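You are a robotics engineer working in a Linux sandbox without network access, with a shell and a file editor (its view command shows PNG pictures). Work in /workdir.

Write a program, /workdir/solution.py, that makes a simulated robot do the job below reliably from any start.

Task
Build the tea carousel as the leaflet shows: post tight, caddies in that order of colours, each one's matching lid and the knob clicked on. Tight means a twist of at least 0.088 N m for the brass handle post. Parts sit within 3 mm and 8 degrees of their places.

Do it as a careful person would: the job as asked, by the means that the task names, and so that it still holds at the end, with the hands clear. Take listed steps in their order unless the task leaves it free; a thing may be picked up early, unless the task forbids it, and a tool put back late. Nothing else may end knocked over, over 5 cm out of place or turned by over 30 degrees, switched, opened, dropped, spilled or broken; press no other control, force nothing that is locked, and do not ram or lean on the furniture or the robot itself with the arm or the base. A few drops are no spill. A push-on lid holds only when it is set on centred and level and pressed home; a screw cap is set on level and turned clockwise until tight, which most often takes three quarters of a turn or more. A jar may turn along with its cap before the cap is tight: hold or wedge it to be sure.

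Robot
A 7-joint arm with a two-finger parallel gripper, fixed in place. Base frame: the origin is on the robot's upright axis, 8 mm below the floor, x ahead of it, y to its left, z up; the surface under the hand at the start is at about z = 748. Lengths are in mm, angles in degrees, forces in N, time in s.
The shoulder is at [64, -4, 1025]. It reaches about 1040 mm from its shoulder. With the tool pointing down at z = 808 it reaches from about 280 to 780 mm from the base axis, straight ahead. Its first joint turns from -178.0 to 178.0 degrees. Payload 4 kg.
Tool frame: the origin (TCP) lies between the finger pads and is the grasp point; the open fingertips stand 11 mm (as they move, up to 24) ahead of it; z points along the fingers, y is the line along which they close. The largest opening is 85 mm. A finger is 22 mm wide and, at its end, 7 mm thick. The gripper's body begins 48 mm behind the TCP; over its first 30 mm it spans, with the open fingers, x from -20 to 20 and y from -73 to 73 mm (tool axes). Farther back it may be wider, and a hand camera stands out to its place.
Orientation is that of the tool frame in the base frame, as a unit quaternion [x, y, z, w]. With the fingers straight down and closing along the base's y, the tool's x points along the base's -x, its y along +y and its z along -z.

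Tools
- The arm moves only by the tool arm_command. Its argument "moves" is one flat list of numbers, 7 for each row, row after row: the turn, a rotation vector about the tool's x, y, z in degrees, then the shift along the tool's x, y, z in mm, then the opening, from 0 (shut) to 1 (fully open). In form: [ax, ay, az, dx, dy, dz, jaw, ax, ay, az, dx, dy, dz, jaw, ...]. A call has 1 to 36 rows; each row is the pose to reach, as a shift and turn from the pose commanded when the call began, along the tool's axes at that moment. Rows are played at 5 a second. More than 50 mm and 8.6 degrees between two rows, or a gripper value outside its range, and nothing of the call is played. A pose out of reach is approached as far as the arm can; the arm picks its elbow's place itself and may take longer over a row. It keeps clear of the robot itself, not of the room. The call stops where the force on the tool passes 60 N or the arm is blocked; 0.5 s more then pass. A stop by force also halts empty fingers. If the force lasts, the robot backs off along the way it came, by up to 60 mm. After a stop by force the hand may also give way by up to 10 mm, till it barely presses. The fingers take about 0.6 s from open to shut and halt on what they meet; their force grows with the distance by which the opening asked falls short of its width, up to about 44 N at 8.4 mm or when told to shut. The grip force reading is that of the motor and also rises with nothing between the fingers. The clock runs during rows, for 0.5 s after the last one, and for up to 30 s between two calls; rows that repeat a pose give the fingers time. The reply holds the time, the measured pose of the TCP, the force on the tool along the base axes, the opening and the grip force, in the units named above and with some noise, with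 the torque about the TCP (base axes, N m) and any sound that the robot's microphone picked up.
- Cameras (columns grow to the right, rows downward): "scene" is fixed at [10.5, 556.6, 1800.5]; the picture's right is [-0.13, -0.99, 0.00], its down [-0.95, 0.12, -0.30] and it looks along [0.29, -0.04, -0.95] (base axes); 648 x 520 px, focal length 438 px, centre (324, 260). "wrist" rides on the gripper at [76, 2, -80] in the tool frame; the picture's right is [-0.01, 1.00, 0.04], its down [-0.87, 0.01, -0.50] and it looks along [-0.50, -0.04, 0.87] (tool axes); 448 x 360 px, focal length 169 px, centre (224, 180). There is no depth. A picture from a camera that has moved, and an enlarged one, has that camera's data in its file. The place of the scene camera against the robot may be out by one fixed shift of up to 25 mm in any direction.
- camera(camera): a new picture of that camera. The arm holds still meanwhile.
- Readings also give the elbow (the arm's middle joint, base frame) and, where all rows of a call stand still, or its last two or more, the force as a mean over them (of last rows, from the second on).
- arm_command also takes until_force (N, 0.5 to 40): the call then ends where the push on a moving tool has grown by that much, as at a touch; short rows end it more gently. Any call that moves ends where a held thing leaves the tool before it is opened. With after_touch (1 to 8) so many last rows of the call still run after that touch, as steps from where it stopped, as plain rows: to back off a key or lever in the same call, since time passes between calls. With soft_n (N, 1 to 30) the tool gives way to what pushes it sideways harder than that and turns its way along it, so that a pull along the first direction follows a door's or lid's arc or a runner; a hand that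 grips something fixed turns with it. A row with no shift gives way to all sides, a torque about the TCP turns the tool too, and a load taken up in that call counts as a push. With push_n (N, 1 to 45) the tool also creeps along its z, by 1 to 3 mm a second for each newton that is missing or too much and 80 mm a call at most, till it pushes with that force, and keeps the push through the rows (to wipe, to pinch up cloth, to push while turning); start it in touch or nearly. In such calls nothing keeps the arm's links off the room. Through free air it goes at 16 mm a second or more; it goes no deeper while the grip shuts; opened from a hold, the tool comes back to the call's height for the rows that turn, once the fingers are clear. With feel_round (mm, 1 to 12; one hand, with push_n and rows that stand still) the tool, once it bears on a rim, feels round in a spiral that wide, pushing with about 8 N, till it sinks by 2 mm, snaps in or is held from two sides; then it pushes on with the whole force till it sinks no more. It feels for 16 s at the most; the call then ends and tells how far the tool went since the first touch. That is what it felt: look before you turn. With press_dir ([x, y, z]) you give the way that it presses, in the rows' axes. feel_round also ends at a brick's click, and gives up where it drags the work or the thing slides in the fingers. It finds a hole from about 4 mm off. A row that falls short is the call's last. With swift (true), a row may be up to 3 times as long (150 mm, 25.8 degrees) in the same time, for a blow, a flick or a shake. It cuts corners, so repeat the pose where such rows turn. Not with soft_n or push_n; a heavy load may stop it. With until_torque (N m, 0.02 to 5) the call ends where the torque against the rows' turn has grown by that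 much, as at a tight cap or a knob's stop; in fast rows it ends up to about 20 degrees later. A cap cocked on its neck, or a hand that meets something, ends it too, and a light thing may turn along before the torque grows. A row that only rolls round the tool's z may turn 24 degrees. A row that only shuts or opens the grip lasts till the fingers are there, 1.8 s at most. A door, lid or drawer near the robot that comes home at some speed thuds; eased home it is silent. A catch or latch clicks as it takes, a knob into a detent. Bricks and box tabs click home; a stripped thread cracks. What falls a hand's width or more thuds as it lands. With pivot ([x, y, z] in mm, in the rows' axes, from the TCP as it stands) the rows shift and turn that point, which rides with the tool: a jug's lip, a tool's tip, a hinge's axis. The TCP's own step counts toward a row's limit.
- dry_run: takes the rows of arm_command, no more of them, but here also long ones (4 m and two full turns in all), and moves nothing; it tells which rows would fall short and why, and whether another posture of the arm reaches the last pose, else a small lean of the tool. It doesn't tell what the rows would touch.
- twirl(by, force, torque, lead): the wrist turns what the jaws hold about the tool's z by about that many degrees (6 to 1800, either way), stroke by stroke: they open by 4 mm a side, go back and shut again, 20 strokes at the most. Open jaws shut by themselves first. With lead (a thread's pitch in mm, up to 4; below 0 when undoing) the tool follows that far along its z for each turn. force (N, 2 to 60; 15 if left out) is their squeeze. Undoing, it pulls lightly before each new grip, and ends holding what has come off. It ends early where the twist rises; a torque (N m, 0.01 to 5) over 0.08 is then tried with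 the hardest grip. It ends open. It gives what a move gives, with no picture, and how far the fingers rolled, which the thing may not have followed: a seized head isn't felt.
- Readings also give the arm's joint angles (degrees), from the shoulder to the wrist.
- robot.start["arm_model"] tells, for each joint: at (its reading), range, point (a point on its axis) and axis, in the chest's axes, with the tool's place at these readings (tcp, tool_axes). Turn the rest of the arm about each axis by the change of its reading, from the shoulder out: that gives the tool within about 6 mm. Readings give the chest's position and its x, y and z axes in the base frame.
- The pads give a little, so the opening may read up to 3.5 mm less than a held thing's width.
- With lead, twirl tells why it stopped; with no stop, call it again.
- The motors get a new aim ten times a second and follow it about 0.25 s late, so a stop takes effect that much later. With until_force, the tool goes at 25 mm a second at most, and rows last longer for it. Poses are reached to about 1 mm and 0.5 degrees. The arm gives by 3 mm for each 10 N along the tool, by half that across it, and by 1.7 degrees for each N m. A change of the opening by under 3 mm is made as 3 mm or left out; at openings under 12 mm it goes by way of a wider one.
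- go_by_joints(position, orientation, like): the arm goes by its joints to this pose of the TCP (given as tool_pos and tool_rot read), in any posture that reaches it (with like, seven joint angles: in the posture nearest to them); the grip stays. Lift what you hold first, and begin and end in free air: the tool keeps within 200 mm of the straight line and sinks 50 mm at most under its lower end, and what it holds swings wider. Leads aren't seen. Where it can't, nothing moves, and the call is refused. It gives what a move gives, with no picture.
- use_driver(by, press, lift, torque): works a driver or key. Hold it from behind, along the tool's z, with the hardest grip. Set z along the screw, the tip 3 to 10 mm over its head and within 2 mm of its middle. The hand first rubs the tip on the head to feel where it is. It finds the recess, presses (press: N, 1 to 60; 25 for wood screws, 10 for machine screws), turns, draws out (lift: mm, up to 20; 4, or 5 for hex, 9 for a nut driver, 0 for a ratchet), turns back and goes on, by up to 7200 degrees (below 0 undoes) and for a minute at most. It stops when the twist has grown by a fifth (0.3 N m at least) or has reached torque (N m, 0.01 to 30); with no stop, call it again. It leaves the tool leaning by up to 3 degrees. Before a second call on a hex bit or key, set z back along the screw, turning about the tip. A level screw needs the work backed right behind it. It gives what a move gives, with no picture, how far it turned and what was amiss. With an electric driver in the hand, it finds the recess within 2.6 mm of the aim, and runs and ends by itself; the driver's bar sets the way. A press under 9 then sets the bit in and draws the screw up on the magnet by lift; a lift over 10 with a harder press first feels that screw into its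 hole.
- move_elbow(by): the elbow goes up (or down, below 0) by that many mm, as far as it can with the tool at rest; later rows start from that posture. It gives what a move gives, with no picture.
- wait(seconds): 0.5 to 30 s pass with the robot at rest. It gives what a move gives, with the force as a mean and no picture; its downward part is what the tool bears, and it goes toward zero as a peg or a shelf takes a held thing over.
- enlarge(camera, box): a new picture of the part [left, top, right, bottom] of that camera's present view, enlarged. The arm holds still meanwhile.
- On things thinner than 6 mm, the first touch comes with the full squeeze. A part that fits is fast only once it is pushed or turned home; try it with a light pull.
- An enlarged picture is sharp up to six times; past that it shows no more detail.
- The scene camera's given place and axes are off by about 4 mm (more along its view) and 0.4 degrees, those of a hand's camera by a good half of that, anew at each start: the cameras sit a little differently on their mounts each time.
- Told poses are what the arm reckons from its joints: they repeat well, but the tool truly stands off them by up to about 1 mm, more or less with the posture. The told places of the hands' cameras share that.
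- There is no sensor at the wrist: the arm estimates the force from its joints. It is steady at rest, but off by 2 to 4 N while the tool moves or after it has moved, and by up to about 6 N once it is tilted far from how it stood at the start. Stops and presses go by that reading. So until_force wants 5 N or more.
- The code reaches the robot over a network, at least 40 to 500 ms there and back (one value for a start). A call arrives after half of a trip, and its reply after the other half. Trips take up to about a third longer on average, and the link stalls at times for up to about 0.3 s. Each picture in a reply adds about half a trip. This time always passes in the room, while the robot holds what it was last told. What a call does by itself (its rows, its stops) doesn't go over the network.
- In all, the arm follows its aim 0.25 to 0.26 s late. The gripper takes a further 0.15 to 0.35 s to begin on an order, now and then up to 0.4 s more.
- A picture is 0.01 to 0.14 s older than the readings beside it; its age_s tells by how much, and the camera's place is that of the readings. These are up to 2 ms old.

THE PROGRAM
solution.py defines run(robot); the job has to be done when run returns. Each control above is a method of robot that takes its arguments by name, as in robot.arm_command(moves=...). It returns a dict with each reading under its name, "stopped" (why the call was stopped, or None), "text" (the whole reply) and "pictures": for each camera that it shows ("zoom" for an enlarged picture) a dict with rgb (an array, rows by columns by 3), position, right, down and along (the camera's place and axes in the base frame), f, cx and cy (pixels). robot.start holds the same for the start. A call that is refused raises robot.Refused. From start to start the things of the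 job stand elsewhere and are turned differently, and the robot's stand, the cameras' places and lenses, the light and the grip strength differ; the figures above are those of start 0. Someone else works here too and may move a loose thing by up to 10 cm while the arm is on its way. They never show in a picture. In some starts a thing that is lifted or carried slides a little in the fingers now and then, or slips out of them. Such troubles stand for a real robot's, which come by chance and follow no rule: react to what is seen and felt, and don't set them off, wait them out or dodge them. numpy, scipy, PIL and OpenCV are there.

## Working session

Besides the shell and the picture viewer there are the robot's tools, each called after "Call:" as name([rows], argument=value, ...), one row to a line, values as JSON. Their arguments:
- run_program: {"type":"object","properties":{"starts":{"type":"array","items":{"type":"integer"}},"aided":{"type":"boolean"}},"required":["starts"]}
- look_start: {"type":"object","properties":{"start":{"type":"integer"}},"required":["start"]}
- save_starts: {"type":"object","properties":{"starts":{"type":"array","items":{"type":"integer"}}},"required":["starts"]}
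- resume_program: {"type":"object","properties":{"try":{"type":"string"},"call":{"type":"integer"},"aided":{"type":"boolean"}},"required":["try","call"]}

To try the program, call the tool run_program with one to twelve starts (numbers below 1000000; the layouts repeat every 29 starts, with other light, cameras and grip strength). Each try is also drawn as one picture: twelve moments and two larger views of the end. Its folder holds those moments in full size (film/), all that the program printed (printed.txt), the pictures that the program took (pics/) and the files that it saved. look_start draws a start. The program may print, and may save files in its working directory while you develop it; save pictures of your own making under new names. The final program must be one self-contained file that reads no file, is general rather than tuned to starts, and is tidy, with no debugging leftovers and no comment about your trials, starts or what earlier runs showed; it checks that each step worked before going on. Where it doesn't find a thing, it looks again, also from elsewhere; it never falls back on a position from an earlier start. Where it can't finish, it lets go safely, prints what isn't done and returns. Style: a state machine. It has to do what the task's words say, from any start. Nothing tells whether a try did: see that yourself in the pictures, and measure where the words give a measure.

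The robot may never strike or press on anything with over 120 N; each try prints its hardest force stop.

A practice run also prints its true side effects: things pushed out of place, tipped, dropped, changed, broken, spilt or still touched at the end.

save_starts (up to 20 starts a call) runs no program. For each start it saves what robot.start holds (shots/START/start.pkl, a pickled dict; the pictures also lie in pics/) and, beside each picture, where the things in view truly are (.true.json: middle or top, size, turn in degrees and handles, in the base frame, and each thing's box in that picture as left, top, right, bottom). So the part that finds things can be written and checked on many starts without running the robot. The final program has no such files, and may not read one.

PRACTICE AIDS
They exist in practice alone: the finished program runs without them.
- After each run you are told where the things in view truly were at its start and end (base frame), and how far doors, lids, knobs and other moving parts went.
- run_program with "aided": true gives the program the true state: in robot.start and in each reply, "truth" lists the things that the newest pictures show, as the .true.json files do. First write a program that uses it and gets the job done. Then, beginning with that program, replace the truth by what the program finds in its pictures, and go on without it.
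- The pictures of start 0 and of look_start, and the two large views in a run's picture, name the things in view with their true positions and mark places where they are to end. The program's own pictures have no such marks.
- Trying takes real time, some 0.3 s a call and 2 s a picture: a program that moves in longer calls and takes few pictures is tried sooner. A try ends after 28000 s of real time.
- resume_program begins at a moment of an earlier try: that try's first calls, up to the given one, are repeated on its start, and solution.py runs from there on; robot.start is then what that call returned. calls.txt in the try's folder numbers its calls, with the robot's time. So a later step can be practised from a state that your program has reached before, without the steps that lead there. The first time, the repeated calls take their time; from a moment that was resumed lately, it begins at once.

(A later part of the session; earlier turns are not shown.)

```bash
cd /workdir && cat src/g_bench.py src/h_plan.py
```

```text
# ---------------------------------------------------------------- what is known of the bench

TOLD_LEVEL = 748.0
BOARD_THICKNESS = 9.0


@lru_cache(maxsize=None)
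def hand_points(opening):
    """Points spread over the hand's outside, in the tool frame."""
    clouds = []
    for low, high in hand_boxes(opening):
        step = np.clip(np.max(high - low) / 8, 4.5, 12.0)
        points = np.array(list(product(*[np.linspace(a, b, int((b - a) / step) + 2) for a, b in zip(low, high)])))
        points = points[np.any(np.isclose(points, low) | np.isclose(points, high), 1)]
        if high[2] - low[2] > 150:  # the wrist is round
            points[:, :2] *= np.minimum(1, high[0] / (np.hypot(*points[:, :2].T) + 1e-6))[:, None]
        clouds.append(points)
    return np.vstack(clouds)


class Bench:
    """Where things are, as last seen, and how much room they leave."""

    NEAR = 30.0

    def __init__(self):
        self.level = TOLD_LEVEL  # of the board on which the foot stands; measured before anything is touched
        self.parts = {}
        self.mounted = ["foot"]
        self.leaflet = None
        self.clutter = None
        self.board = np.zeros((0, 3))  # places known to lie on the board
        self.blocked = []  # places where something unseen was felt

    def add(self, part):
        self.parts[part.name] = part

    def others(self, *names):
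        return [part for name, part in self.parts.items() if name not in names]

    def loose(self):
        return self.others(*self.mounted)

    def clashes(self, part):
        """Whether the part cannot be there, for the others that are."""
        fixed = [other for other in self.others() if other.name in self.mounted]
        return (any(overlap(part, other) for other in self.loose())
                or any(other.distance(part.hull()).min() < -3.5 for other in fixed))

    def missing(self, kind):
        """The colours, with their paints, in which no part of this kind is known."""
        return {colour: paint for colour, paint in paints_of(kind).items()
                if f"{colour} {kind}".strip() not in self.parts}

    def admit(self, new):
        """Notes a part that was found, and shares out the colours anew: each occurs once in each kind."""
        if not self.missing(new.kind) or self.clashes(new):
            return
        old = [part for part in self.loose() if part.kind == new.kind and part.shade]
        paints, colours = paints_of(new.kind), [part.colour for part in old] + list(self.missing(new.kind))
        costs = np.array([[mismatch(part.shade, [paints[colour]]) - mismatch(part.shade, paints.values())
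                           for colour in colours] for part in (*old, new)])
        chosen = linear_sum_assignment(costs)
        if costs[chosen].max() < 1.5:
            for part in old:
                del self.parts[part.name]
            for part, index in zip((*old, new), chosen[1]):
                self.add(replace(part, colour=colours[index]))
            self.note_board(new)

    def around(self, part):
        """The parts that may hide some of this one."""
        return [other for other in self.others(part.name)
                if length(flat(other.middle - part.middle)) < other.extent + part.extent + 70]

    def note_board(self, part):
        if part.tilt < 4 and abs(part.pose.p[2] - self.level) < 0.4 * BOARD_THICKNESS:
            reach = {"foot": 0.9, "turntable": 0.6}.get(part.kind, 0.0) * part.radius
            self.board = np.vstack([self.board, part.pose.p + compass(np.arange(8) * 45.0) * reach])

    def gaps(self, points, but=()):
        """The least distance of these points from each thing that is near them."""
        gaps = [self.leaflet.distance(points).min() - 2.0] if self.leaflet else []
        for part in self.others(*but):
            offsets = points - part.middle
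            near = points[np.einsum("ij,ij->i", offsets, offsets) < (part.extent + self.NEAR) ** 2]
            if len(near):
                gaps.append(part.distance(near).min())
        return np.array([gap for gap in gaps if gap < self.NEAR] + [self.NEAR])

    def crowding(self, tool, opening, but=()):
        """0 where the hand has much room to come down to this pose, infinite where it would touch something."""
        points = tool.outward(hand_points(round(opening)))
        low = points[points[:, 2] < self.level + 190]
        gaps = self.gaps(np.vstack([points, low[::2] + UP * 12, low[1::2] + UP * 30]), but)
        if gaps.min() < 1.0:
            return np.inf
        if self.clutter and len(low):
            gaps = np.append(gaps, np.clip(self.clutter.distance(low).min(), 2.5, self.NEAR))
        return float(np.sum(6 / gaps - 6 / self.NEAR))

    def free_spots(self, part, shoulder, site):
        """Places on the board where the part can wait, clear of the carousel's site; the best come first."""
        places = grid(flat(site) + UP * self.level, 400, 8).reshape(-1, 3)
        board = cv2.convexHull(np.float32(self.board[:, :2]))
        places = places[[cv2.pointPolygonTest(board, (x, y), True) > 6 for x, y, _ in places]]
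        things = [thing for thing in (*self.others(part.name), self.leaflet, self.clutter) if thing]
        room = np.linalg.norm((places - site)[:, :2], axis=1) - SHAPES["turntable"].radius * part.size - 4
        room = reduce(np.minimum, [thing.distance(places + UP * 4) for thing in things], room) - part.extent
        merit = np.minimum(room, 40) - 0.3 * np.maximum(np.linalg.norm((places - shoulder)[:, :2], axis=1) - 660, 0)
        spots = []
        for index in np.argsort(-merit):
            if len(spots) == 6:
                break
            if room[index] > -6 and all(length(flat(places[index] - spot)) > 35 for spot in spots + self.blocked):
                spots.append(places[index])
        return spots


@dataclass
class Joint:
    """How a part sits on the one below it: at this height of that one, after sliding on for this length."""
    base: str
    height: float
    entry: float
    proud: float = 0.0  # how much higher it rests until it is screwed or pressed home


JOINTS = {"bearing": Joint("foot", 18.0, 68.0), "turntable": Joint("foot", 27.0, 59.0),
          "post": Joint("turntable", 45.5, 13.5, 2.2), "knob": Joint("post", 70.0, 10.0, 1.5),
          "caddy": Joint("turntable", 8.0, 14.0), "lid": Joint("caddy", 50.0, 10.0, 1.5)}


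def kind_of(name):
    return name.split()[-1]


class Carousel:
    """The leaflet's steps, and the places of the parts that are mounted or next to be."""

    def __init__(self, bench, colours):
        self.bench, self.colours = bench, colours
        self.steps = ["bearing", "turntable", "post", "knob",
                      *(f"{colour} {kind}" for kind in ("caddy", "lid") for colour in colours)]
        self.mounted = bench.mounted

    @property
    def anchor(self):
        """The part by which the whole is followed in pictures."""
        return self.bench.parts["turntable" if "turntable" in self.mounted else "foot"]

    def base(self, name):
        kind = kind_of(name)
        return self.bench.parts[name.replace("lid", "caddy") if kind == "lid" else JOINTS[kind].base]

    def seat(self, name, base=None):
        """The named part in its place."""
        base, (colour, _, kind) = base or self.base(name), name.rpartition(" ")
        place = Pose(UP * JOINTS[kind].height * base.size, np.eye(3))
        if kind == "caddy":
            place = place.shifted([RING_CIRCLE * base.size, 0, 0]).turned(-UP * 60 * self.colours.index(colour), 0)
        return Part(kind, base.pose @ place, base.size, colour)

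    def follow(self, anchor):
        """Moves all that is mounted along with the anchor."""
        anchor = anchor.at(Pose(anchor.pose.p, turn(swing(anchor.axis, UP)) @ anchor.pose.R))
        self.bench.add(anchor)
        if anchor.kind == "turntable":
            self.bench.add(Part("foot", anchor.pose.raised(-JOINTS["turntable"].height * anchor.size), anchor.size))
        for name in self.mounted[1:]:
            if name != "turntable":
                self.bench.add(self.seat(name))

    def spin(self, angle):
        self.follow(self.anchor.at(self.anchor.pose.turned(UP * angle, self.anchor.pose.p)))

    def riders(self):
        return [self.bench.parts[name] for name in self.mounted if kind_of(name) in ("caddy", "lid")]


# ---------------------------------------------------------------- planning

@dataclass(frozen=True)
class Hold:
    """Where the pads take a part: at this height and diameter, so far behind their tips, on this stretch of it."""
    height: float
    diameter: float
    depth: float
    stretch: tuple


HOLDS = {"foot": [Hold(55, 10.6, 17, (20, 72))],
         "bearing": [Hold(4, 52, 4, (0, 8))],
         "turntable": [Hold(32, 30, 11, (8, 44)), Hold(35, 30, 8, (8, 44))],
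         "post": [Hold(52, 20, 17, (20, 70)), Hold(48, 20, 8, (20, 70)), Hold(36, 20, 8, (20, 70))],
         "knob": [Hold(20, 34, 10, (16, 25))],
         "caddy": [Hold(40, 44, 10, (0, 50)), Hold(45, 44, 6, (0, 50)), Hold(30, 44, 12, (0, 50))],
         "lid": [Hold(7, 46, 6, (0, 13.5))]}
RELEASE_PLAY = 6.0
MOST_LEAN = 56.0
TRAVEL_HEIGHT = 74.0


@dataclass
class Grip:
    """A pose of the tool on a part, with the width between the pads and the opening to come with."""
    tool: Pose
    width: float
    family: tuple = ()  # grips of one family differ only by a turn about the part's axis
    opening: float = FULL_OPENING

    @property
    def way_out(self):
        """Straight up, as far as the pads allow."""
        closing = self.tool.R[:, 1]
        return unit(UP - closing * closing[2])

    def tips(self):
        y, z = self.width / 2 + 7, fingertip(self.width)
        return self.tool.outward([(11 * a, y * b, z) for a in (-1, 1) for b in (-1, 1)])


def lean_of(tool):
    return angle_between(tool.R[:, 2], -UP)


def lying_axes(part):
    """How a lying part is easiest to stand up: nearly across x, the way from the robot."""
    return [turn(compass(way + 90.0) * (95 if part.kind == "post" else 90)) @ UP for way in (115, -115)]


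def side_grips(part):
    """The ways to hold the part across its axis, each with a cost for how little of it the pads get."""
    first, second = across(part.axis)
    frame = Pose(part.pose.p, np.column_stack([first, second, part.axis]))
    standing = abs(part.axis[2]) > 0.7
    upward = part.axis * np.sign(part.axis[2]) if standing else first
    underside = np.min(part.hull() @ upward)
    for hold, pitch, roll in product(HOLDS[part.kind], np.arange(-180, 180, 7.5), range(0, 360, 15)):
        R = frame.R @ turn(UP * roll) @ turn([0, pitch, 0]) @ np.diag([1.0, -1.0, -1.0])
        if -R[2, 2] < np.cos(np.radians(MOST_LEAN)) or abs(R[2, 1]) > 0.42:
            continue
        width, site = hold.diameter * part.size, part.on_axis(hold.height)
        toward_low_corner = np.clip(20 * R[:, 0] @ upward, -5, 5) * (standing and part.height < 20)
        grip = Grip(Pose(site + R @ [toward_low_corner, 0, hold.depth - fingertip(width)], R), width)
        floor = underside if standing else site @ upward - width / 2 + 1.0
        sunk = max(0.0, floor + 1.3 - np.min(grip.tips() @ upward))
        grip.tool = grip.tool.shifted(grip.way_out * sunk / (grip.way_out @ upward))
        grip.family = hold, pitch, round(sunk)
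        heights = np.arange(*hold.stretch, 0.25)[:, None] * part.size
        x, _, z = grip.tool.inward(part.pose.p + heights * part.axis).T
        contact = np.sum((np.abs(x) < 10) & (z < fingertip(width)) & (z > fingertip(width) - 36)) * 0.25 * part.size
        if contact > 2.4:
            yield 10 / contact + 3 * abs(R[2, 1]) + 3 * abs(R[:, 0] @ upward) * standing, grip


def end_grips(part):
    """The ways to hold a lying part from end to end, for when it has rolled against something."""
    if abs(part.axis[2]) < 0.25 and part.height < FULL_OPENING - 15:
        for way, lean in product((1, -1), np.arange(-52.5, 53, 7.5)):
            y, z = part.axis * way, turn(part.axis * lean) @ -across(part.axis)[0]
            tool = Pose(part.middle + z * (2 - fingertip(part.height)), np.column_stack([np.cross(y, z), y, z]))
            yield 5.0, Grip(tool, part.height, ("ends", way))


class Planner:
    """Chooses poses of the tool that the arm reaches with ease and that leave the hand room."""

    def __init__(self, arm, eye, bench):
        self.arm, self.eye, self.bench = arm, eye, bench

    def effort(self, tool, rise=50.0):
        return max(self.arm.strain(tool), self.arm.strain(tool.raised(rise))) + (lean_of(tool) / 40) ** 2

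    def landing(self, part, grip, goals, most_lean=MOST_LEAN):
        """The cost, and the goal and pose of the tool, at which the part in this grip is best let go."""
        def tip_height(goal, tool):
            return replace(grip, tool=tool).tips()[:, 2].min() - goal.lowest

        def surcharge(way):
            goal, tool = way
            lowest_tool = tool.raised(max(0, 6 - tip_height(*way)))
            return self.bench.crowding(lowest_tool, grip.width + RELEASE_PLAY, [part.name]) + 4 * self.hidden(*way)

        in_part = part.pose.inverse() @ grip.tool
        in_part = in_part.turned(-UP * azimuth(in_part.R[:, 1]), 0)
        options = []
        for (rank, goal), roll in product(enumerate(goals), range(0, 360, 15)):
            tool = goal.pose @ in_part.turned(UP * roll, 0)
            drop = max(0.0, -2.5 - tip_height(goal, tool))
            if lean_of(tool) < most_lean and abs(tool.R[2, 1]) < 0.2 and drop < 5:
                options.append((self.effort(tool) + 0.1 * rank + 3 * drop, (goal, tool)))
        return cheapest(options, surcharge)

    def hidden(self, part, tool):
        """The share of a part that taller ones hide from the wrist camera while the tool hovers over this pose."""
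        hull, eye = part.hull()[::7], self.eye.place(tool.raised(30)).p
        return sum(other.hides(hull, eye).mean() for other in self.bench.around(part) if other.top[2] > part.top[2] + 20)

    def transfer(self, part, goals, most_lean=MOST_LEAN, failed=()):
        """The cost and the grip with which the part best gets to one of these goals; failed grips are shunned."""
        floor = min(part.lowest, self.bench.level)
        landings = {}

        def doubt(grip):
            return sum(3 * abs(grip.tool.R[:, 1] @ other.tool.R[:, 1]) ** 6 * (length(grip.tool.p - other.tool.p) < 25)
                       for other in failed)

        def surcharge(grip):
            if grip.family not in landings:
                landings[grip.family] = self.landing(part, grip, goals, most_lean)[0]
            if landings[grip.family] == np.inf:
                return np.inf
            crowding, grip.opening = min((self.bench.crowding(grip.tool, grip.width + play), grip.width + play)
                                         for play in (13.0, 7.0))
            return crowding + landings[grip.family]

        return cheapest([(cost + self.effort(grip.tool) + doubt(grip), grip)
                         for cost, grip in (*side_grips(part), *end_grips(part))
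                         if grip.tips()[:, 2].min() > floor + 0.5], surcharge)

    def fingertip_on(self, point, name):
        """A pose that sets the shut fingertips on this point of the named part."""
        bearing, options = self.arm.bearing(point), []
        for heading, lean in product(range(-135, 136, 15), (0, 6, 12, 22, 32)):
            R = attitude(bearing + heading, np.cross(compass(bearing), UP) * lean)
            tips = Grip(Pose(np.zeros(3), R), 0.0).tips()
            tool = Pose(point - tips[tips[:, 2] < tips[:, 2].min() + 0.2].mean(0), R)
            rolled = length(turn_vector(self.arm.pose.R.T @ R))
            options.append((self.effort(tool, 20.0) + lean / 8 + rolled / 300, tool))
        return cheapest(options, lambda tool: self.bench.crowding(tool, 0.0, [name]))[1]

    def drag(self, part, site):
        """Poses in which the shut fingertips, pressing lightly on a part, slide it into more room near site."""
        hull = part.hull()
        top = flat(part.middle) + UP * (hull[:, 2].max() - 3)

        def crampedness(way):
            room = sum(self.bench.gaps(hull + way * far, [part.name]).min() for far in (5, 20, 40))
            return 0.2 * length(flat(part.middle + way * 40 - site)) - room

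        for way in sorted(compass(np.arange(0.0, 360.0, 30.0)), key=crampedness)[:3]:
            tool = self.fingertip_on(top + way * 0.8 * part.radius * (part.height < part.radius), part.name)
            if tool:
                return [tool, tool.shifted(way * 40)]
        return None

    def stroke(self, carousel, angle):
        """Poses in which the shut fingers, set between two rings, take the turntable along by this angle."""
        table, options = carousel.anchor, []
        centre, way = table.pose.p, np.sign(angle)
        for (index, colour), heading in product(enumerate(carousel.colours), range(0, 360, 30)):
            radius, height = (69, 45) if f"{colour} caddy" in carousel.mounted else (72, 14)
            notch = azimuth(table.pose.R[:, 0]) - 60 * index - 30 * way
            start = Pose(table.on_axis(height) + compass(notch) * (radius * table.size + 11) + UP * fingertip(0),
                         attitude(notch + heading))
            arc = [start.turned(UP * part, centre) for part in np.linspace(0, angle + 4 * way, int(abs(angle) / 9) + 2)]
            options.append((max(self.effort(pose, 70.0) for pose in arc) + 0.3 * (heading % 180 > 0), arc))
        return cheapest(options, lambda arc: self.bench.crowding(arc[0], 0.0)
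                        + max(self.bench.crowding(pose, 0.0, carousel.mounted) for pose in arc))[1]

    def viewpoint(self, part, shunned=()):
        """A pose from which the wrist camera has a slanting view of the part, unlike the shunned directions."""
        bearing, hull, around = self.arm.bearing(part.middle), part.hull()[::5], self.bench.around(part)
        options = []
        for heading, lean, further in product(range(-135, 136, 15), (0, 12, 24, 36), (0, 60)):
            R = attitude(bearing + heading, np.cross(compass(bearing), UP) * lean)
            sight = R @ self.eye.told.R[:, 2]
            tool = Pose(part.middle - R @ self.eye.told.p - sight * (165 + 1.3 * part.extent + further), R)
            tool = tool.shifted(sight * max(0.0, self.bench.level + 105 - tool.p[2]) / sight[2])
            rolled = abs(heading - wrap(heading_and_lean(self.arm.pose.R)[0] - self.arm.bearing(self.arm.pose.p)))
            options.append((self.effort(tool, 20.0) + ((angle_between(sight, -UP) - 33) / 15) ** 2 + rolled / 250
                            + further / 100 + sum(2.0 * (angle_between(sight, way) < 35) for way in shunned), tool))

        def surcharge(tool):
            hidden = 1 - self.eye.foresee(tool, FULL_OPENING).shows(hull, around).mean()
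            return 4 * self.bench.crowding(tool, FULL_OPENING) + 4 * hidden

        return cheapest(options, surcharge)[1]

    def route(self, goal, points):
        """Poses that lead to goal straight up, across and down, so that these points of the tool frame stay clear."""
        arm, start = self.arm, self.arm.pose
        for z in np.arange(min(start.p[2], goal.p[2]), max(self.bench.level + 340, goal.p[2] + 1), 14.0):
            a, b = (arm.within_reach(pose.at_height(max(z, pose.p[2]))) for pose in (start, goal))
            stations = [a, b]
            if any(arm.strain(pose) == np.inf and arm.joints(pose)[3] > 20 for pose in arm.between(a, b)):
                halfway = arm.between(a, b)[len(arm.between(a, b)) // 2]
                stations.insert(1, arm.within_reach(Pose(halfway.p, attitude(heading_and_lean(halfway.R)[0]))))
            path = [a] + [pose for leg in zip(stations, stations[1:]) for pose in arm.between(*leg, 22.0, 12.0)]
            clouds = (pose.outward(points) for pose in path)
            if all(cloud[:, 2].min() > self.bench.level + TRAVEL_HEIGHT and self.bench.gaps(cloud).min() > 14
                   for cloud in clouds):
                return [*stations, goal]
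        raise Setback("there is no clear way for the hand")
```

```bash
cd /workdir && cat src/i_hand.py src/j_look.py
```

```text
# ---------------------------------------------------------------- what the hand does

TOUCH = 7.0
ARM_GIVE = 0.6  # mm for each N along the tool
HARDEST_PRESS = 53.0
TIGHT = 0.088


class Hand:
    """Grips, carries, sets, presses and twists, and keeps track of what it holds."""

    def __init__(self, arm, planner, bench):
        self.arm, self.planner, self.bench = arm, planner, bench
        self.load = None  # the held part, posed in the tool frame
        self.load_width = 0.0
        self.origin = None  # the held part as it lay

    @property
    def held(self):
        return self.load.at(self.arm.pose @ self.load.pose)

    @held.setter
    def held(self, part):
        self.load = part.at(self.arm.pose.inverse() @ part.pose)

    @property
    def grip(self):
        return Grip(self.arm.pose, self.load_width)

    @property
    def has_hold(self):
        return self.load is not None and self.arm.width > 4.0

    def travel(self, goal, opening=None):
        """Goes to goal, high enough to pass over any loose part."""
        widths = [self.arm.width] if opening is None else np.linspace(self.arm.width, min(opening, FULL_OPENING), 3)
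        points = np.vstack([hand_points(round(width)) for width in widths])
        if self.load:
            points = np.vstack([points, self.load.hull()])
        self.arm.go(*self.planner.route(goal, points), opening=opening)

    def check_hold(self):
        if self.load and not self.has_hold:
            raise Setback(f"the {self.load.name} slipped out of the fingers")

    def feel_down(self, goal, speed=2.5):
        """Moves to goal or to a touch that is felt twice; gives how far above goal it ended."""
        for _ in range(5):
            before = self.arm.pose.p
            stopped = self.arm.move(goal, shift=speed, until_force=TOUCH)
            self.check_hold()
            if not stopped or length(self.arm.pose.p - before) < 1.0:
                break
        return self.arm.pose.p[2] - goal.p[2]

    def line_up(self, goal):
        """Comes down to goal in short steps, each of which takes out what is left of the joints' play."""
        for height in (7.0, 4.5, 2.0, 0.0):
            self.arm.go(goal.raised(height))
            if length(flat(self.arm.pose.p - goal.p)) < 0.2:
                break

    def close_on(self, grip, name):
        """Comes down round a part and shuts the fingers on it."""
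        if not self.arm.is_at(grip.tool, 3.0) and self.feel_down(grip.tool, 4.8) > 1.5:
            raise Setback(f"the fingers met something beside the {name}")
        if not self.arm.is_at(grip.tool, 0.4):
            self.arm.move(grip.tool)
        self.arm.set_jaw(0)
        if abs(self.arm.width - grip.width) > 4.0:
            raise Setback(f"the fingers did not get hold of the {name}")

    def take(self, part, grip):
        self.close_on(grip, part.name)
        self.held, self.load_width, self.origin = part, self.arm.width, part
        del self.bench.parts[part.name]
        self.arm.go(self.arm.pose.raised(25), shift=10)

    def tool_for(self, place, like):
        """The pose of the tool, turned much like that one, which has the held part in this place."""
        R = turn(swing(like.R @ self.load.axis, place.axis)) @ like.R
        return Pose(place.pose.p - R @ self.load.pose.p, R)

    def slide_on(self, seat, joint):
        """Lowers the held part into its seat, and feels for the opening where it meets a rim."""
        arm, home = self.arm, self.tool_for(seat, self.arm.pose)
        entry, rest = joint.entry * seat.size, joint.proud * seat.size
        self.line_up(home.raised(entry + 2.5))
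        for _ in range(4):
            self.feel_down(home.raised(rest - 4), 2.5 if entry < 20 else 4.0)
            if arm.pose.p[2] - home.p[2] < max(5.5, entry / 7):
                return
            arm.stay(6, push_n=9, feel_round=3, press_dir=[float(v) for v in -arm.pose.R[2]])
            home = home.shifted(flat(arm.pose.p - home.p))
            arm.move(arm.pose.raised(9 * ARM_GIVE))
        raise Setback(f"the {seat.name} does not go on")

    def let_go(self):
        """Opens a little and draws the fingers off the part."""
        part, self.load = self.held, None
        self.bench.add(part)
        self.draw_off(part.hull()[:, 2].max())

    def draw_off(self, top):
        self.arm.set_jaw(self.arm.width + RELEASE_PLAY)
        grip = Grip(self.arm.pose, self.arm.width)
        rise = max(top + 12 - grip.tips()[:, 2].min(), 12.0)
        self.arm.move(self.arm.within_reach(grip.tool.shifted(grip.way_out * rise)), shift=12)

    def press_home(self, part):
        """Presses the part's top with the shut fingers, harder and harder, till it clicks."""
        arm, tool = self.arm, self.planner.fingertip_on(part.top, part.name)
        if tool is None:
            raise Setback(f"the {part.name} is out of reach")
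        self.travel(tool.raised(20), opening=0.0)
        arm.set_jaw(0)
        idle = arm.force[2]
        self.feel_down(tool.raised(-5))
        aim = 0.0
        while not arm.clicked and arm.force[2] - idle < HARDEST_PRESS and arm.pose.p[2] > tool.p[2] - 10 and aim < 60:
            step = 3.0 if arm.force[2] - idle < 38 else 1.5
            aim += step
            if arm.move(arm.pose.raised(-step)):
                break
        arm.move(arm.pose.raised(aim + 4), shift=6)
        arm.go(tool.raised(20))

    def screw_stroke(self, post):
        """Takes the post from above and turns it clockwise as far as the wrist goes."""
        self.grip_post(post, 135)
        self.arm.roll_by(min(self.arm.roll + 160, 290), advance=0.6)
        self.arm.set_jaw(self.arm.width + 10)

    def tighten(self, post):
        """Twists the post, pressing the foot onto the board till it holds against that; gives the twist."""
        arm = self.arm

        def mean_twist():
            readings = []
            for _ in range(10):
                arm.roll_by(3.5)
                readings.append(arm.twist)
            return np.mean(readings)

        self.grip_post(post, 70)
        arm.set_jaw(arm.width + 10)
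        idle = mean_twist()
        arm.set_jaw(0)
        for push in (6, 14, 22):
            arm.stay(6, push_n=push)
            twist = float(mean_twist() - idle)
            if twist > 3 * TIGHT:
                break
        arm.move(arm.pose.raised(push * ARM_GIVE))
        arm.set_jaw(arm.width + 10)
        return twist

    def grip_post(self, post, heading):
        hold = HOLDS["post"][0]
        width = hold.diameter * post.size
        tool = Pose(post.on_axis(hold.height) + UP * (fingertip(width) - hold.depth),
                    attitude(self.arm.bearing(post.pose.p) + heading))
        if length(tool.p - self.arm.pose.p) > 5:
            self.travel(self.arm.within_reach(tool.raised(65)), opening=width + 14)
            self.arm.go(tool.raised(50))
        else:
            self.arm.roll_by(np.clip(self.arm.joints(self.arm.pose)[6] - heading, self.arm.roll - 165, 300))
        self.close_on(Grip(Pose(tool.p, attitude(heading_and_lean(self.arm.pose.R)[0])), width), "post")

    def sweep(self, poses):
        """Sets the shut fingers down at the first of these poses, follows them, and rises again."""
        arm = self.arm
        self.travel(arm.within_reach(poses[0].raised(70)), opening=0.0)
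        arm.set_jaw(0)
        if self.feel_down(poses[0], 4.8) > 6:
            raise Setback("the fingers met something on the way down")
        arm.move(*poses, shift=6, spin=4, until_force=14)
        arm.move(arm.within_reach(arm.pose.raised(70)), shift=20)


# ---------------------------------------------------------------- looking round

SURE, CREDIBLE = 0.5, 0.3  # qualities of a close fit
TILTS = {"foot": [0], "turntable": [0], "bearing": [0, 16], "post": [95, 84, 105, 0], "knob": [0, 18, 90, 180],
         "caddy": [0, 18, 90, 55, 180], "lid": [0, 17, 180, 90]}
NEAREST = 285.0  # from the shoulder's axis; nearer than that is the robot's own stand
SIZES = np.arange(0.82, 1.21, 0.02)


def evidence(part):
    """The length of the edges that a picture bears out, less what chance would give."""
    return (part.quality - 0.25) * part.outline_seen


def try_fit(part, view, others, shift, lean, spin=0.0, more_views=()):
    """Like fit, but a part that is out of sight comes back with no quality."""
    try:
        return fit(part, [view, *more_views], shift, lean, spin, others)
    except Setback:
        return replace(part, quality=0.0, outline_seen=1e4)


def marble_white(foot, view):
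    return np.percentile(sample(view.rgb, view.project(foot.skin(view))), 65, axis=0)


class Lookout:
    """Finds things roughly in the scene camera's picture and closely with the wrist camera."""

    # For measuring the kit: heading, lean sideways, distance, and how far off the picture's middle the foot is seen.
    ROUND = ((90, 0, 360, 0.45), (90, 30, 240, 0.15), (0, 15, 420, 0), (0, 0, 190, 0), (-90, 0, 360, -0.45),
             (-90, 30, 240, -0.15))

    def __init__(self, hand, eye):
        self.hand, self.eye, self.arm, self.bench, self.planner = hand, eye, hand.arm, hand.bench, hand.planner
        self.scene = View.of(self.arm.robot.start["pictures"]["scene"])
        self.scene_error, self.scene_white = np.zeros(3), None
        self.middle = self.scene.ground(self.scene.centre, self.bench.level)
        self.size = 1.0

    def overview(self):
        """Swings the arm aside, takes a fine picture with the scene camera, and swings back."""
        arm, robot, ahead = self.arm, self.arm.robot, self.arm.bearing(self.middle)

        def folded(bearing):
            return Pose(flat(arm.shoulder) + compass(bearing) * 285 + UP * (self.bench.level + 345),
                        attitude(bearing + 90))

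        aside = min(ahead - 90, ahead + 90, key=abs)
        way = np.linspace(ahead + wrap(arm.bearing(arm.pose.p) - ahead), aside, 4)
        arm.move(arm.within_reach(arm.pose.at_height(max(arm.pose.p[2], self.bench.level + 240))),
                 *map(folded, way[1:]))
        whole = robot.camera(camera="scene")["pictures"]["scene"]
        rows, columns = np.array(whole["rgb"].shape[:2]) / 3
        boxes = [[float(v) for v in (i * columns, j * rows, (i + 1) * columns, (j + 1) * rows)]
                 for j in range(3) for i in range(3)]
        tiles = [robot.enlarge(camera="scene", box=box)["pictures"]["zoom"] for box in boxes]
        arm.move(folded((aside + ahead) / 2))
        self.scene = View.of(stitch(whole, tiles, 3), self.scene_white)
        self.scene.pose = self.scene.pose.shifted(self.scene_error)

    def look_at(self, part, margin, shunned=()):
        tool = self.planner.viewpoint(part, shunned)
        if tool is None:
            return None
        self.hand.travel(tool, FULL_OPENING)
        return self.eye.picture(part.hull(), margin)

    def searches(self, thorough):
        """The scene camera's picture to search in; if thorough, then the wrist camera's, of carousel and bench."""
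        leaflet, ahead = self.bench.leaflet, compass(self.arm.bearing(self.middle))
        screens = [replace(leaflet, pose=leaflet.pose.shifted(leaflet.pose.R[:, 1] * 75))] if leaflet else []

        def on_bench(view, place, reach):
            search = Search(view, place, reach, screens)
            search.open &= np.linalg.norm((search.places - self.arm.shoulder)[..., :2], axis=2) > NEAREST
            return search

        middle = flat(self.middle) + UP * (self.bench.level - BOARD_THICKNESS / 2)
        yield on_bench(self.scene, middle, 560)
        if not thorough:
            return
        foot, sights = self.bench.parts.get("foot"), []
        for view in (self.look_at(foot, 50, sights) for _ in range(2) if foot):
            if view:
                sights.append(view.pose.R[:, 2])
                for height in (42, 95) if "turntable" in self.bench.mounted else (18,):
                    yield Search(view, foot.on_axis(height), 105)
        for along, out in product((0, 180, 360, -180, -360), (-100, 70)):
            place = middle + np.cross(ahead, UP) * along + ahead * out
            view = self.look_at(Part("plate", Pose(place, np.eye(3)), 1.5), 25)
            if view:
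                yield on_bench(view, place, 140)

    def feet(self, search, level):
        """Likely poses of the foot while its size is unknown, best first."""
        models = [Part("foot", Pose(UP * (level - search.places[0, 0, 2]), np.eye(3)), size) for size in SIZES]
        fits = [try_fit(guess, search.view, (), (2, 2, 4), 0.5)
                for guess in search.guesses(models, paints_of("foot"))[:3]]
        return sorted((foot for foot in fits if foot.quality > 0.25), key=lambda foot: -foot.quality)

    def measure_kit(self, thorough):
        """Finds the foot, and from views round it the kit's size and the errors of both cameras."""
        self.overview()
        rough = next((foot for search in self.searches(thorough) for foot in self.feet(search, self.bench.level)), None)
        if rough is None:
            raise Setback("the foot is not in sight")
        foot, shots = rough, []
        for heading, lean, distance, off in self.ROUND:
            heading += self.arm.bearing(foot.pose.p)
            R = attitude(heading, np.cross(compass(heading), UP) * lean)
            sight = self.eye.told.p + distance * unit([-0.27, off, 1])
            self.arm.move(self.arm.within_reach(Pose(foot.on_axis(30) - R @ sight, R)), opening=FULL_OPENING)
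            doubt = 25 if shots else 60
            view = self.eye.picture(foot.hull(), doubt)
            view.white = marble_white(foot, view)
            found = self.feet(Search(view, flat(foot.pose.p) + UP * self.bench.level, doubt), self.bench.level)
            if not found:
                raise Setback("the foot is not where it was seen")
            foot = found[0]
            shots.append((self.arm.pose, view, foot))
        foot, _ = self.eye.calibrate(shots)
        for tool, view, _ in shots:
            view.pose = self.eye.place(tool)
        foot, disagreement = self.eye.calibrate([(tool, view, fit(foot, [view], 0.7, 0.2)) for tool, view, _ in shots])
        seen = max((try_fit(foot.at(foot.pose.shifted([x, y, 0])), self.scene, (), (8, 8, 20), 0.3)
                    for x, y in product((-15, 0, 15), repeat=2)), key=evidence)
        seen = try_fit(seen, self.scene, (), (3, 3, 12), 0.3)
        if disagreement > 0.6 or (seen.quality < 0.25 and not thorough):
            raise Setback("the views of the foot disagree")
        self.eye.white = np.median([marble_white(foot, view) for _, view, _ in shots], 0)
        if seen.quality >= 0.25:
            self.scene_error, self.scene_white = foot.pose.p - seen.pose.p, marble_white(seen, self.scene)
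            self.scene.pose, self.scene.white = self.scene.pose.shifted(self.scene_error), self.scene_white
        self.middle, self.size, self.bench.level = foot.pose.p, foot.size, float(foot.pose.p[2])
        self.bench.add(foot)
        self.bench.note_board(foot)

    def leaflet_views(self):
        yield self.scene
        out = compass(self.arm.bearing(self.middle))
        for sideways, height in ((0, 230), (-90, 210), (90, 210)):
            tool = Pose(self.middle + np.cross(UP, out) * sideways + UP * height,
                        attitude(azimuth(out), np.cross(out, UP) * 35))
            self.hand.travel(tool, FULL_OPENING)
            yield self.eye.picture(self.bench.leaflet.hull() if self.bench.leaflet else self.middle + out * 250,
                                   20 if self.bench.leaflet else 300)

    def read_leaflet(self):
        for view in self.leaflet_views():
            self.bench.leaflet = self.bench.leaflet or Leaflet.find(view, self.middle - UP * BOARD_THICKNESS,
                                                                    self.arm.bearing(self.middle))
            colours = self.bench.leaflet and self.bench.leaflet.read(view)
            if colours:
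                return colours
        raise Setback("the leaflet cannot be read")

    def match(self, guess, view, shift, lean):
        """The part near this guess that the view bears out best, either way up, with its colour."""
        around = self.bench.around(guess)
        starts = [guess] if guess.kind in ("foot", "turntable", "bearing") else [guess, guess.flipped()]
        lean = min(lean, 1.5) if guess.radius > 50 else lean
        fits = [try_fit(try_fit(start, view, around, shift, lean, 4), view, around, 1, lean / 4, 1) for start in starts]
        part = max(fits, key=lambda found: evidence(found) - 25 * (found.tilt > 140))
        part, paint = painted(part, view, around)
        part.quality *= min(1.0, 0.5 + 2.5 * paint) * (part.colour in paints_of(part.kind))
        return part

    def identify(self, guess, view):
        """The part of the guess's kind that the view shows at about that place, however it lies."""
        part = self.match(guess, view, (2.5, 2.5, 4), 7)
        if part.quality < SURE:
            level = max(guess.lowest, self.bench.level - BOARD_THICKNESS / 2)
            search, paints = Search(view, flat(guess.middle) + UP * level, 36), paints_of(guess.kind)
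            guesses = [other for tilt in TILTS[guess.kind]
                       for other in search.guesses(postures(guess, [tilt]), paints, self.bench.around(guess))[:1]]
            part = max([part, *(self.match(other, view, (2, 2, 4), 8) for other in guesses)], key=evidence)
        return part

    def inspect(self, guess):
        """The part that close pictures show at the place of this guess, or None; a tilted one takes two pictures."""
        views = []
        while len(views) < 3:
            view = self.look_at(guess, 32, [earlier.pose.R[:, 2] for earlier in views])
            part = view and self.identify(guess, view)
            if part is None or part.quality < CREDIBLE:
                return None
            if evidence(part) > 2 * part.extent:
                if part.quality > SURE and part.tilt < 4:
                    return part
                if views and length(part.middle - guess.middle) < 7:
                    agreed = try_fit(part, view, self.bench.around(part), 2, 2, 0.5, views[-1:])
                    if agreed.quality > CREDIBLE:
                        return agreed
            views.append(view)
            guess = replace(part, colour=guess.colour)
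        return part if part.quality > SURE and evidence(part) > 3 * part.extent else None

    def register(self, guess):
        """Inspects a guess and notes the part found there."""
        if not any(overlap(guess, other) for other in self.bench.loose()):
            part = self.inspect(replace(guess, colour=""))
            if part:
                self.bench.admit(part)

    def find_moved(self):
        """Looks again at the loose parts that the scene camera no longer shows in their places."""
        self.overview()
        moved = []
        for part in self.bench.loose():
            seen = try_fit(part, self.scene, self.bench.around(part), 2, 1, 1)
            if seen.quality < 0.25 or painted(seen, self.scene, self.bench.around(part))[1] < 0.1:
                moved.append(self.bench.parts.pop(part.name))
        for part in moved:
            self.register(part)

    def find_missing(self, thorough):
        """Looks for the parts whose places are unknown: first as they mostly rest, then in other ways."""
        kinds, missing = ("turntable", "caddy", "lid", "bearing", "knob", "post", "foot"), self.bench.missing
        for search in self.searches(thorough):
            for rank, kind in product(range(5), kinds):
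                if missing(kind) and rank < len(TILTS[kind]):
                    models = postures(Part(kind, Pose(np.zeros(3), np.eye(3)), self.size), [TILTS[kind][rank]])
                    known = self.bench.others() if search.level < self.bench.level else self.bench.loose()
                    guesses = search.guesses(models, missing(kind), known)
                    for guess in guesses[:len(missing(kind)) + 1 + thorough]:
                        if missing(kind) and guess.quality > (0.15 if kind == "post" else 0.33):
                            self.register(guess)
            if not any(map(missing, kinds)):
                break
        self.bench.clutter = Clutter(self.scene, self.middle - UP * BOARD_THICKNESS,
                                     [self.bench.leaflet, *self.bench.others()])

    def refit(self, part, view, shift, lean, spin=0.0):
        """A part whose pose is about known, fitted to this view; the guess is widened once if that goes badly."""
        held = [self.hand.held] if self.hand.load and self.hand.load.name != part.name else []
        around = self.bench.around(part) + held
        found = try_fit(part, view, around, shift, lean, spin)
        if found.quality < SURE:
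            wide = try_fit(part, view, around, 3 * np.array(shift), 3 * lean, 3 * spin)
            wide = try_fit(wide, view, around, shift, lean, spin)
            found = wide if wide.quality > found.quality + 0.04 else found
        if found.quality < CREDIBLE:
            raise Setback(f"the {part.name} is not where it was expected")
        return found

    def glance(self, part, shift, lean, spin=0.0):
        """Fits a part to a picture taken from where the hand is."""
        return self.refit(part, self.eye.picture(part.hull(), 12), shift, lean, spin)

    def find_held(self, also=()):
        """Sees how the held part sits in the fingers; gives the view, which shows these other parts too."""
        hand, tool = self.hand, self.arm.pose
        hand.check_hold()
        held = hand.held
        view = self.eye.picture(np.vstack([held.hull(), held.hull() - UP * 20, *(part.hull() for part in also)]), 20)
        around = self.bench.around(held)
        if try_fit(held, view, around, 1.5, 2, 1).quality < SURE:
            pads = tool.outward([0, 0, fingertip(hand.load_width) - 6])
            starts = [held.at(held.pose.shifted(-hand.grip.way_out * slide).turned(tool.R[:, 1] * swung, pads))
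                      for slide, swung in product(range(0, 36, 7), (0, -15, 15, -35, 35))]
            held = max((try_fit(start, view, around, 2.5, 6, 2) for start in starts), key=evidence)
        hand.held = self.refit(held, view, 1.5, 2, 1)
        return view

    def follow(self, carousel):
        """Brings the carousel's place and turn up to date, also where it has been pushed a good way."""
        anchor = carousel.anchor
        if self.fit_carousel(carousel):
            return
        search = Search(self.eye.picture(anchor.hull(), 110), anchor.pose.p, 120)
        rim = Part("foot" if anchor.kind == "foot" else "plate", Pose(np.zeros(3), np.eye(3)), anchor.size)
        place = search.places.reshape(-1, 3)[search.merit(rim, search.open).argmax()]
        carousel.follow(anchor.at(Pose(place, anchor.pose.R)))
        if not self.fit_carousel(carousel):
            carousel.follow(anchor)
            raise Setback("the carousel is not where it was")

    def fit_carousel(self, carousel):
        """Fits the carousel to a close picture; tells whether that worked."""
        anchor = carousel.anchor
        view = self.look_at(anchor, 15)
        if view is None:
            return False
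        trials = []
        for angle in (0, -20, 20) if anchor.kind == "turntable" else (0,):
            carousel.follow(anchor)
            carousel.spin(angle)
            for spread in (3.0, 0.7):
                carousel.follow(try_fit(carousel.anchor, view, self.bench.around(anchor), spread, 0.2, 2.5 * spread))
            trials.append(carousel.anchor)
            if carousel.anchor.quality > SURE:
                break
        best = max(trials, key=lambda trial: trial.quality)
        carousel.follow(best if best.quality > CREDIBLE else anchor)
        if best.quality > CREDIBLE and carousel.riders():
            self.tell_rings_apart(carousel, view)
        return best.quality > CREDIBLE

    def tell_rings_apart(self, carousel, view):
        """The rings are alike, so only the colours on them tell by which sixth the turntable is turned."""
        merits = []
        for _ in range(6):
            merits.append(sum(likeness(view.colours(rider.skin(view, self.bench.around(rider))),
                                       [paints_of(rider.kind)[rider.colour]]).sum() for rider in carousel.riders()))
            carousel.spin(60)
        carousel.spin(60 * np.argmax(merits) * (max(merits) > 2 * merits[0] + 40))
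```

```bash
cd /workdir && cat exp/lids.py; tmp/say 020_start5 | tail -50; tmp/calls 020_start5 276 302 220
```

```text
def PREPARE(J):
    B=J.bench; C=J.carousel; say=J.robot.say; a,b,c=[x+' lid' for x in C.colours[:3]]
    def carry(name,goals):
        for _ in range(4):
            J.name=name; J.goals=goals(B.parts[name]); st=J.pick()
            if st is State.PUT_ASIDE: return J.put_aside()
    try:
        carry(a,lambda p:J.waiting_places(p,lying_axes(p))); carry(a,lambda p:J.waiting_places(p,[-UP]))
    except Setback as e: say('PREP',e); J.free_hand()
    try:
        f=B.parts['foot']; p=B.parts[b]
        out=max(compass(J.arm.bearing(f.pose.p)+np.arange(90,271,15.)),key=lambda o:B.gaps(p.resting(UP,f.pose.p+o*140).hull(),[b]+B.mounted).min())
        carry(b,lambda p:[p.resting(UP,f.pose.p+out*128)]); p=B.parts[b]
        tool=Pose(p.pose.p+out*42+UP*(5+fingertip(0)),attitude(azimuth(out)+(180 if J.arm.strain(Pose(p.pose.p+UP*30,attitude(azimuth(out))))==np.inf else 0)))
        J.hand.sweep([tool,tool.shifted(-out*44)])
    except Setback as e: say('PREP',e); J.free_hand()
    J.name=c; J.goals=[]; J.pick(); s=C.seat(a); s2=C.seat(b); t=J.planner.landing(J.hand.held,J.hand.grip,[s])[1][1]
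    J.hand.travel(t.shifted((s2.pose.p-s.pose.p)*.42+UP*40)); J.arm.set_jaw(70); J.arm.set_jaw(0)
    say('PREPARED'); return State.RECOVER
def DEV_STOP(J,st): return J.carousel and J.carousel.colours[2]+' lid' in J.done or sum(v for k,v in J.tries.items() if isinstance(k,str))>=7
refit 224 white caddy [387.4,530.1,783.1] t0.3 q0.62 e241 d [-0.3,-0.8,0.5] |[1.3,-1.0,0.1] t0
refit 225 blue caddy [331.3,520.4,783.2] t0.2 q0.76 e343 d [0.5,0.2,0.5] |[1.2,-0.6,0.2] t0
SEARCH yellow lid n 225 t 1386.3 real 581
CHOOSE yellow lid n 237 t 1401.5 real 592
TURN yellow lid n 237 t 1401.5 real 592
follow 245 turntable [350.0,575.0,775.4] t0.0 q0.50 e535 d [0.1,0.1,0.2] spin -11.4 |[1.0,-0.0,-0.1] t0
CHOOSE yellow lid n 245 t 1424.2 real 627
PICK yellow lid n 245 t 1424.2 real 627
plan inf None
plan 20.5 (((52.5),3),53,56)
plan 4.1 (((0.0),1),0,56)
refit 247 yellow lid [271.8,524.2,749.5] t0.2 q0.77 e174 d [0.3,0.2,-0.3] |[0.8,0.2,-0.3] t0
SETBACK PICK yellow lid the fingers met something beside the yellow lid
RECOVER yellow lid n 250 t 1443.4 real 652
id 255 g0.77 t0 -> yellow lid [271.6,523.9,749.5] t0.3 q0.68 e146 d 0.4 |[0.6,-0.2,-0.2] t0
follow 257 turntable [350.6,574.8,775.4] t0.0 q0.55 e612 d [0.6,-0.2,0.0] spin -1.3 |[1.6,-0.2,-0.1] t0
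refit 258 yellow caddy [308.2,613.6,783.4] t0.2 q0.63 e248 d [0.6,0.0,0.6] |[1.2,-0.5,0.4] t0
refit 259 green caddy [363.6,631.6,783.4] t0.3 q0.32 e46 d [0.8,0.3,0.6] |[1.5,-0.5,0.4] t0
refit 260 black caddy [405.4,592.1,783.1] t0.3 q0.62 e125 d [-0.2,-0.4,0.3] |[1.4,-0.0,0.1] t0
refit 261 white caddy [393.2,535.1,783.1] t0.3 q0.62 e233 d [-0.4,-0.8,0.2] |[1.1,-0.9,0.1] t0
refit 262 blue caddy [339.0,518.4,783.2] t0.3 q0.77 e349 d [0.5,0.3,0.3] |[0.9,-0.6,0.2] t0
SEARCH yellow lid n 262 t 1456.6 real 671
CHOOSE yellow lid n 274 t 1472.2 real 683
PICK yellow lid n 274 t 1472.2 real 683
plan inf None
plan 23.4 (((52.5),3),53,56)
plan 4.1 (((0.0),1),0,56)
refit 277 yellow lid [271.7,524.4,749.6] t0.3 q0.77 e175 d [0.0,0.6,0.1] |[0.7,0.4,-0.1] t0
refit 283 yellow lid [272.2,524.1,774.4] t0.1 q0.55 e79 d [0.0,-0.1,0.1] |[1.2,0.1,-0.4] t0
PUT_ASIDE yellow lid n 283 t 1499.7 real 724
id 291 g0.55 t0 -> yellow lid [358.7,392.1,749.8] t0.6 q0.70 e169 d 1.5 |[0.8,1.0,0.0] t0
CHOOSE yellow lid n 291 t 1527.9 real 768
PICK yellow lid n 291 t 1527.9 real 768
plan 4.1 (((0.0),1),1,56)
plan 1.6 (((0.0),1),1,56)
plan 4.1 (((0.0),1),0,56)
refit 293 yellow lid [358.3,392.0,749.4] t0.4 q0.73 e176 d [-0.5,-0.1,-0.4] |[0.3,0.9,-0.4] t0
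refit 298 yellow lid [358.8,392.4,774.6] t0.4 q0.72 e141 d [1.0,0.3,0.5] |[0.9,0.4,-0.2] t0
MOUNT yellow lid n 298 t 1545.0 real 783
refit 300 yellow lid [307.3,613.9,856.9] t0.1 q0.70 e133 d [-0.0,0.1,0.2] |[0.3,-0.1,0.1] t0
refit 300 FAILED yellow caddy
SETBACK MOUNT yellow lid the yellow caddy is not where it was expected
RECOVER yellow lid n 300 t 1553.1 real 793
id 310 g0.70 t0 -> yellow lid [359.0,390.9,749.4] t0.3 q0.74 e181 d 0.5 |[0.9,-0.1,-0.3] t0
SETBACK RECOVER yellow lid the carousel is not where it was
RECOVER yellow lid n 315 t 1585.0 real 832
id 320 g0.74 t0 -> yellow lid [359.1,390.7,749.3] t0.3 q0.74 e182 d 0.3 |[1.1,-0.3,-0.4] t0
SETBACK RECOVER yellow lid the carousel is not where it was
RETIRE yellow lid n 325 t 1604.3 real 847
END real 851
276 m3} t 1487.9 p [263.5,519.2,843.6] F [-0.29,0.05,-1.43] Mz -0.07 w 56.3 0.0 q [76,47,-22,116,106,61,28] 
278 m18,uf7.0} t 1492.1 p [262.3,519.7,784.9] F [-0.1,1.4,-3.6] Mz -0.21 w 56.3 0.1 q [77,56,-21,116,112,63,20] ["stopped in row 15: FORCE; the commanded pose now lies on the rows line,as far along as the tool got"]
279 m6,uf7.0} t 1494.0 p [264.1,518.2,773.5] F [1.47,0.07,-0.5] Mz 0.02 w 56.3 0.0 q [77,57,-20,115,113,63,19] 
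280 m3} t 1495.3 p [262.7,519.5,772.6] F [2.55,0.5,-0.91] Mz 0.11 w 56.3 0.0 q [77,57,-20,115,113,63,19] 
281 m3} t 1497.8 p [262.8,519.4,773.3] F [2.46,1.15,-1.59] Mz -0.05 w 42.9 53.3 q [77,57,-20,115,113,63,19] 
282 m6} t 1499.7 p [263.4,519.3,798.0] F [0.74,0.0,-8.39] Mz -0.25 w 42.9 53.5 q [76,53,-21,116,110,62,23] 
284 m36} t 1508.2 p [303.6,464.0,882.0] F [1.0,-0.2,0.1] Mz 0.06 w 42.9 53.0 q [52,34,-22,97,31,44,-109] [heard: thud,thud]
285 m30} t 1515.0 p [364.1,382.0,808.9] F [-2.07,-2.62,0.45] Mz -0.36 w 42.9 53.4 q [-10,67,-52,103,-9,32,-73] 
286 m23,uf7.0} t 1519.3 p [363.5,382.4,774.6] F [-1.1,-1.7,0.9] Mz -0.24 w 42.9 53.9 q [-9,71,-50,102,-8,30,-70] ["stopped in row 18: FORCE; the commanded pose now lies on the rows line,as far along as the tool got"]
287 m9,uf7.0} t 1520.7 p [363.5,382.4,774.7] F [-1.4,-1.8,0.2] Mz -0.38 w 42.9 53.3 q [-8,71,-50,102,-9,30,-71] ["stopped in row 4: FORCE; the commanded pose now lies on the rows line,as far along as the tool got"]
288 m3} t 1522.4 p [363.5,382.4,774.7] F [-1.37,-1.94,-0.02] Mz -0.37 w 49.6 0.1 q [-8,71,-50,102,-9,30,-71] 
289 m6} t 1524.3 p [363.6,381.7,799.1] F [0.35,-2.12,-0.39] Mz -0.36 w 49.6 0.0 q [-9,68,-51,102,-10,32,-72] 
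290 m14} t 1527.9 p [357.1,366.3,856.8] F [1.86,-0.38,-0.4] Mz 0.08 w 85.3 0.0 q [43,29,-10,110,10,29,-127] 
292 m9} t 1534.8 p [359.0,391.8,842.6] F [-0.05,-0.64,0.91] Mz 0.16 w 56.3 0.0 q [44,38,-12,94,10,49,-120] 
294 m18,uf7.0} t 1539.5 p [358.0,391.2,772.7] F [0.59,-1.31,-1.22] Mz 0.15 w 56.3 0.0 q [45,45,-12,96,12,40,-122] 
295 m3} t 1540.9 p [358.8,392.5,772.9] F [0.01,-1.06,-0.04] Mz 0.14 w 56.3 0.0 q [45,45,-12,96,12,40,-122] 
296 m3} t 1543.1 p [359.0,392.0,773.4] F [0.32,-0.53,-0.29] Mz 0.12 w 42.3 53.6 q [45,45,-12,96,12,40,-122] 
297 m6} t 1545.0 p [358.6,392.1,798.1] F [-0.02,-1.06,0.06] Mz -0.1 w 42.3 53.4 q [45,43,-12,95,11,44,-122] 
299 m33} t 1553.1 p [307.7,614.0,880.2] F [-0.12,-0.66,-0.18] Mz 0.08 w 42.3 52.9 q [55,64,-45,42,40,85,24] 
301 m4} t 1555.7 p [307.7,614.1,880.5] F [-0.09,-0.63,-0.77] Mz 0.11 w 42.3 53.1 q [55,64,-45,42,40,85,24] 
302 m6} t 1557.7 p [308.0,613.8,900.8] F [0.73,-0.92,-0.48] Mz -0.05 w 42.3 53.6 q [56,62,-45,40,39,87,25] 
```

```bash
cd /workdir && tmp/say 020_start5 "SETBACK|plan|PICK" | head -60 | cut -c1-120 | tail -42; tmp/calls 020_start5 246 252 200
```

```text
plan 4.0 (((0.0),1),0,56)
plan 1.7 (((0.0),1),0,56)
plan 4.0 (((0.0),1),0,56)
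PICK red lid n 91 t 1119.2 real 202
plan inf None
plan 11.9 (((-37.5),0),53,56)
plan 3.9 (((0.0),1),0,56)
plan 1.5 (((90.0),0),0,56)
plan 12.2 (((-37.5),0),52,56)
PICK red lid n 105 t 1162.3 real 247
plan 4.0 (((0.0),1),1,56)
PICK yellow lid n 147 t 1252.0 real 411
plan inf None
plan 12.1 (((52.5),3),53,56)
plan 4.1 (((0.0),1),0,56)
SETBACK PICK yellow lid the fingers met something beside the yellow lid
PICK yellow lid n 176 t 1298.2 real 466
plan inf None
plan 15.0 (((52.5),3),53,56)
plan 4.1 (((0.0),1),0,56)
SETBACK PICK yellow lid the fingers met something beside the yellow lid
PICK yellow lid n 205 t 1347.7 real 520
plan inf None
plan 17.7 (((52.5),3),53,56)
plan 4.1 (((0.0),1),0,56)
SETBACK PICK yellow lid the fingers met something beside the yellow lid
PICK yellow lid n 245 t 1424.2 real 627
plan inf None
plan 20.5 (((52.5),3),53,56)
plan 4.1 (((0.0),1),0,56)
SETBACK PICK yellow lid the fingers met something beside the yellow lid
PICK yellow lid n 274 t 1472.2 real 683
plan inf None
plan 23.4 (((52.5),3),53,56)
plan 4.1 (((0.0),1),0,56)
PICK yellow lid n 291 t 1527.9 real 768
plan 4.1 (((0.0),1),1,56)
plan 1.6 (((0.0),1),1,56)
plan 4.1 (((0.0),1),0,56)
SETBACK MOUNT yellow lid the yellow caddy is not where it was expected
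SETBACK RECOVER yellow lid the carousel is not where it was
SETBACK RECOVER yellow lid the carousel is not where it was
246 m17} t 1436.2 p [263.3,519.0,843.5] F [1.33,0.28,-1.48] Mz 0.02 w 56.3 0.2 q [78,46,-19,116,105,58,28] 
248 m18,uf7.0} t 1440.4 p [262.5,519.8,786.6] F [0.9,0.4,-0.3] Mz 0.04 w 56.3 1.0 q [79,54,-17,116,112,61,18] ["stopped in row 15: FORCE; the commanded pose now lies on the rows line,as far along as t
249 m7,uf7.0} t 1441.8 p [262.4,519.2,785.1] F [-2.0,-1.4,1.6] Mz 0.11 w 56.3 0.9 q [79,54,-17,116,112,60,19] ["stopped in row 4: FORCE; the commanded pose now lies on the rows line,as far along as th
250 m6,uf7.0} t 1443.4 p [262.1,519.7,784.6] F [-2.0,0.2,0.1] Mz -0.03 w 56.3 1.0 q [79,54,-17,116,112,60,19] ["stopped in row 4: FORCE; the commanded pose now lies on the rows line,as far along as th
251 m4} t 1444.9 p [262.1,519.5,784.7] F [-1.85,0.13,-0.63] Mz 0.13 w 56.3 1.4 q [79,55,-17,116,111,60,19] 
252 m3} t 1446.6 p [263.3,519.9,783.7] F [0.02,-0.14,-1.98] Mz 0.0 w 62.3 0.1 q [79,55,-17,115,111,60,20] 
```

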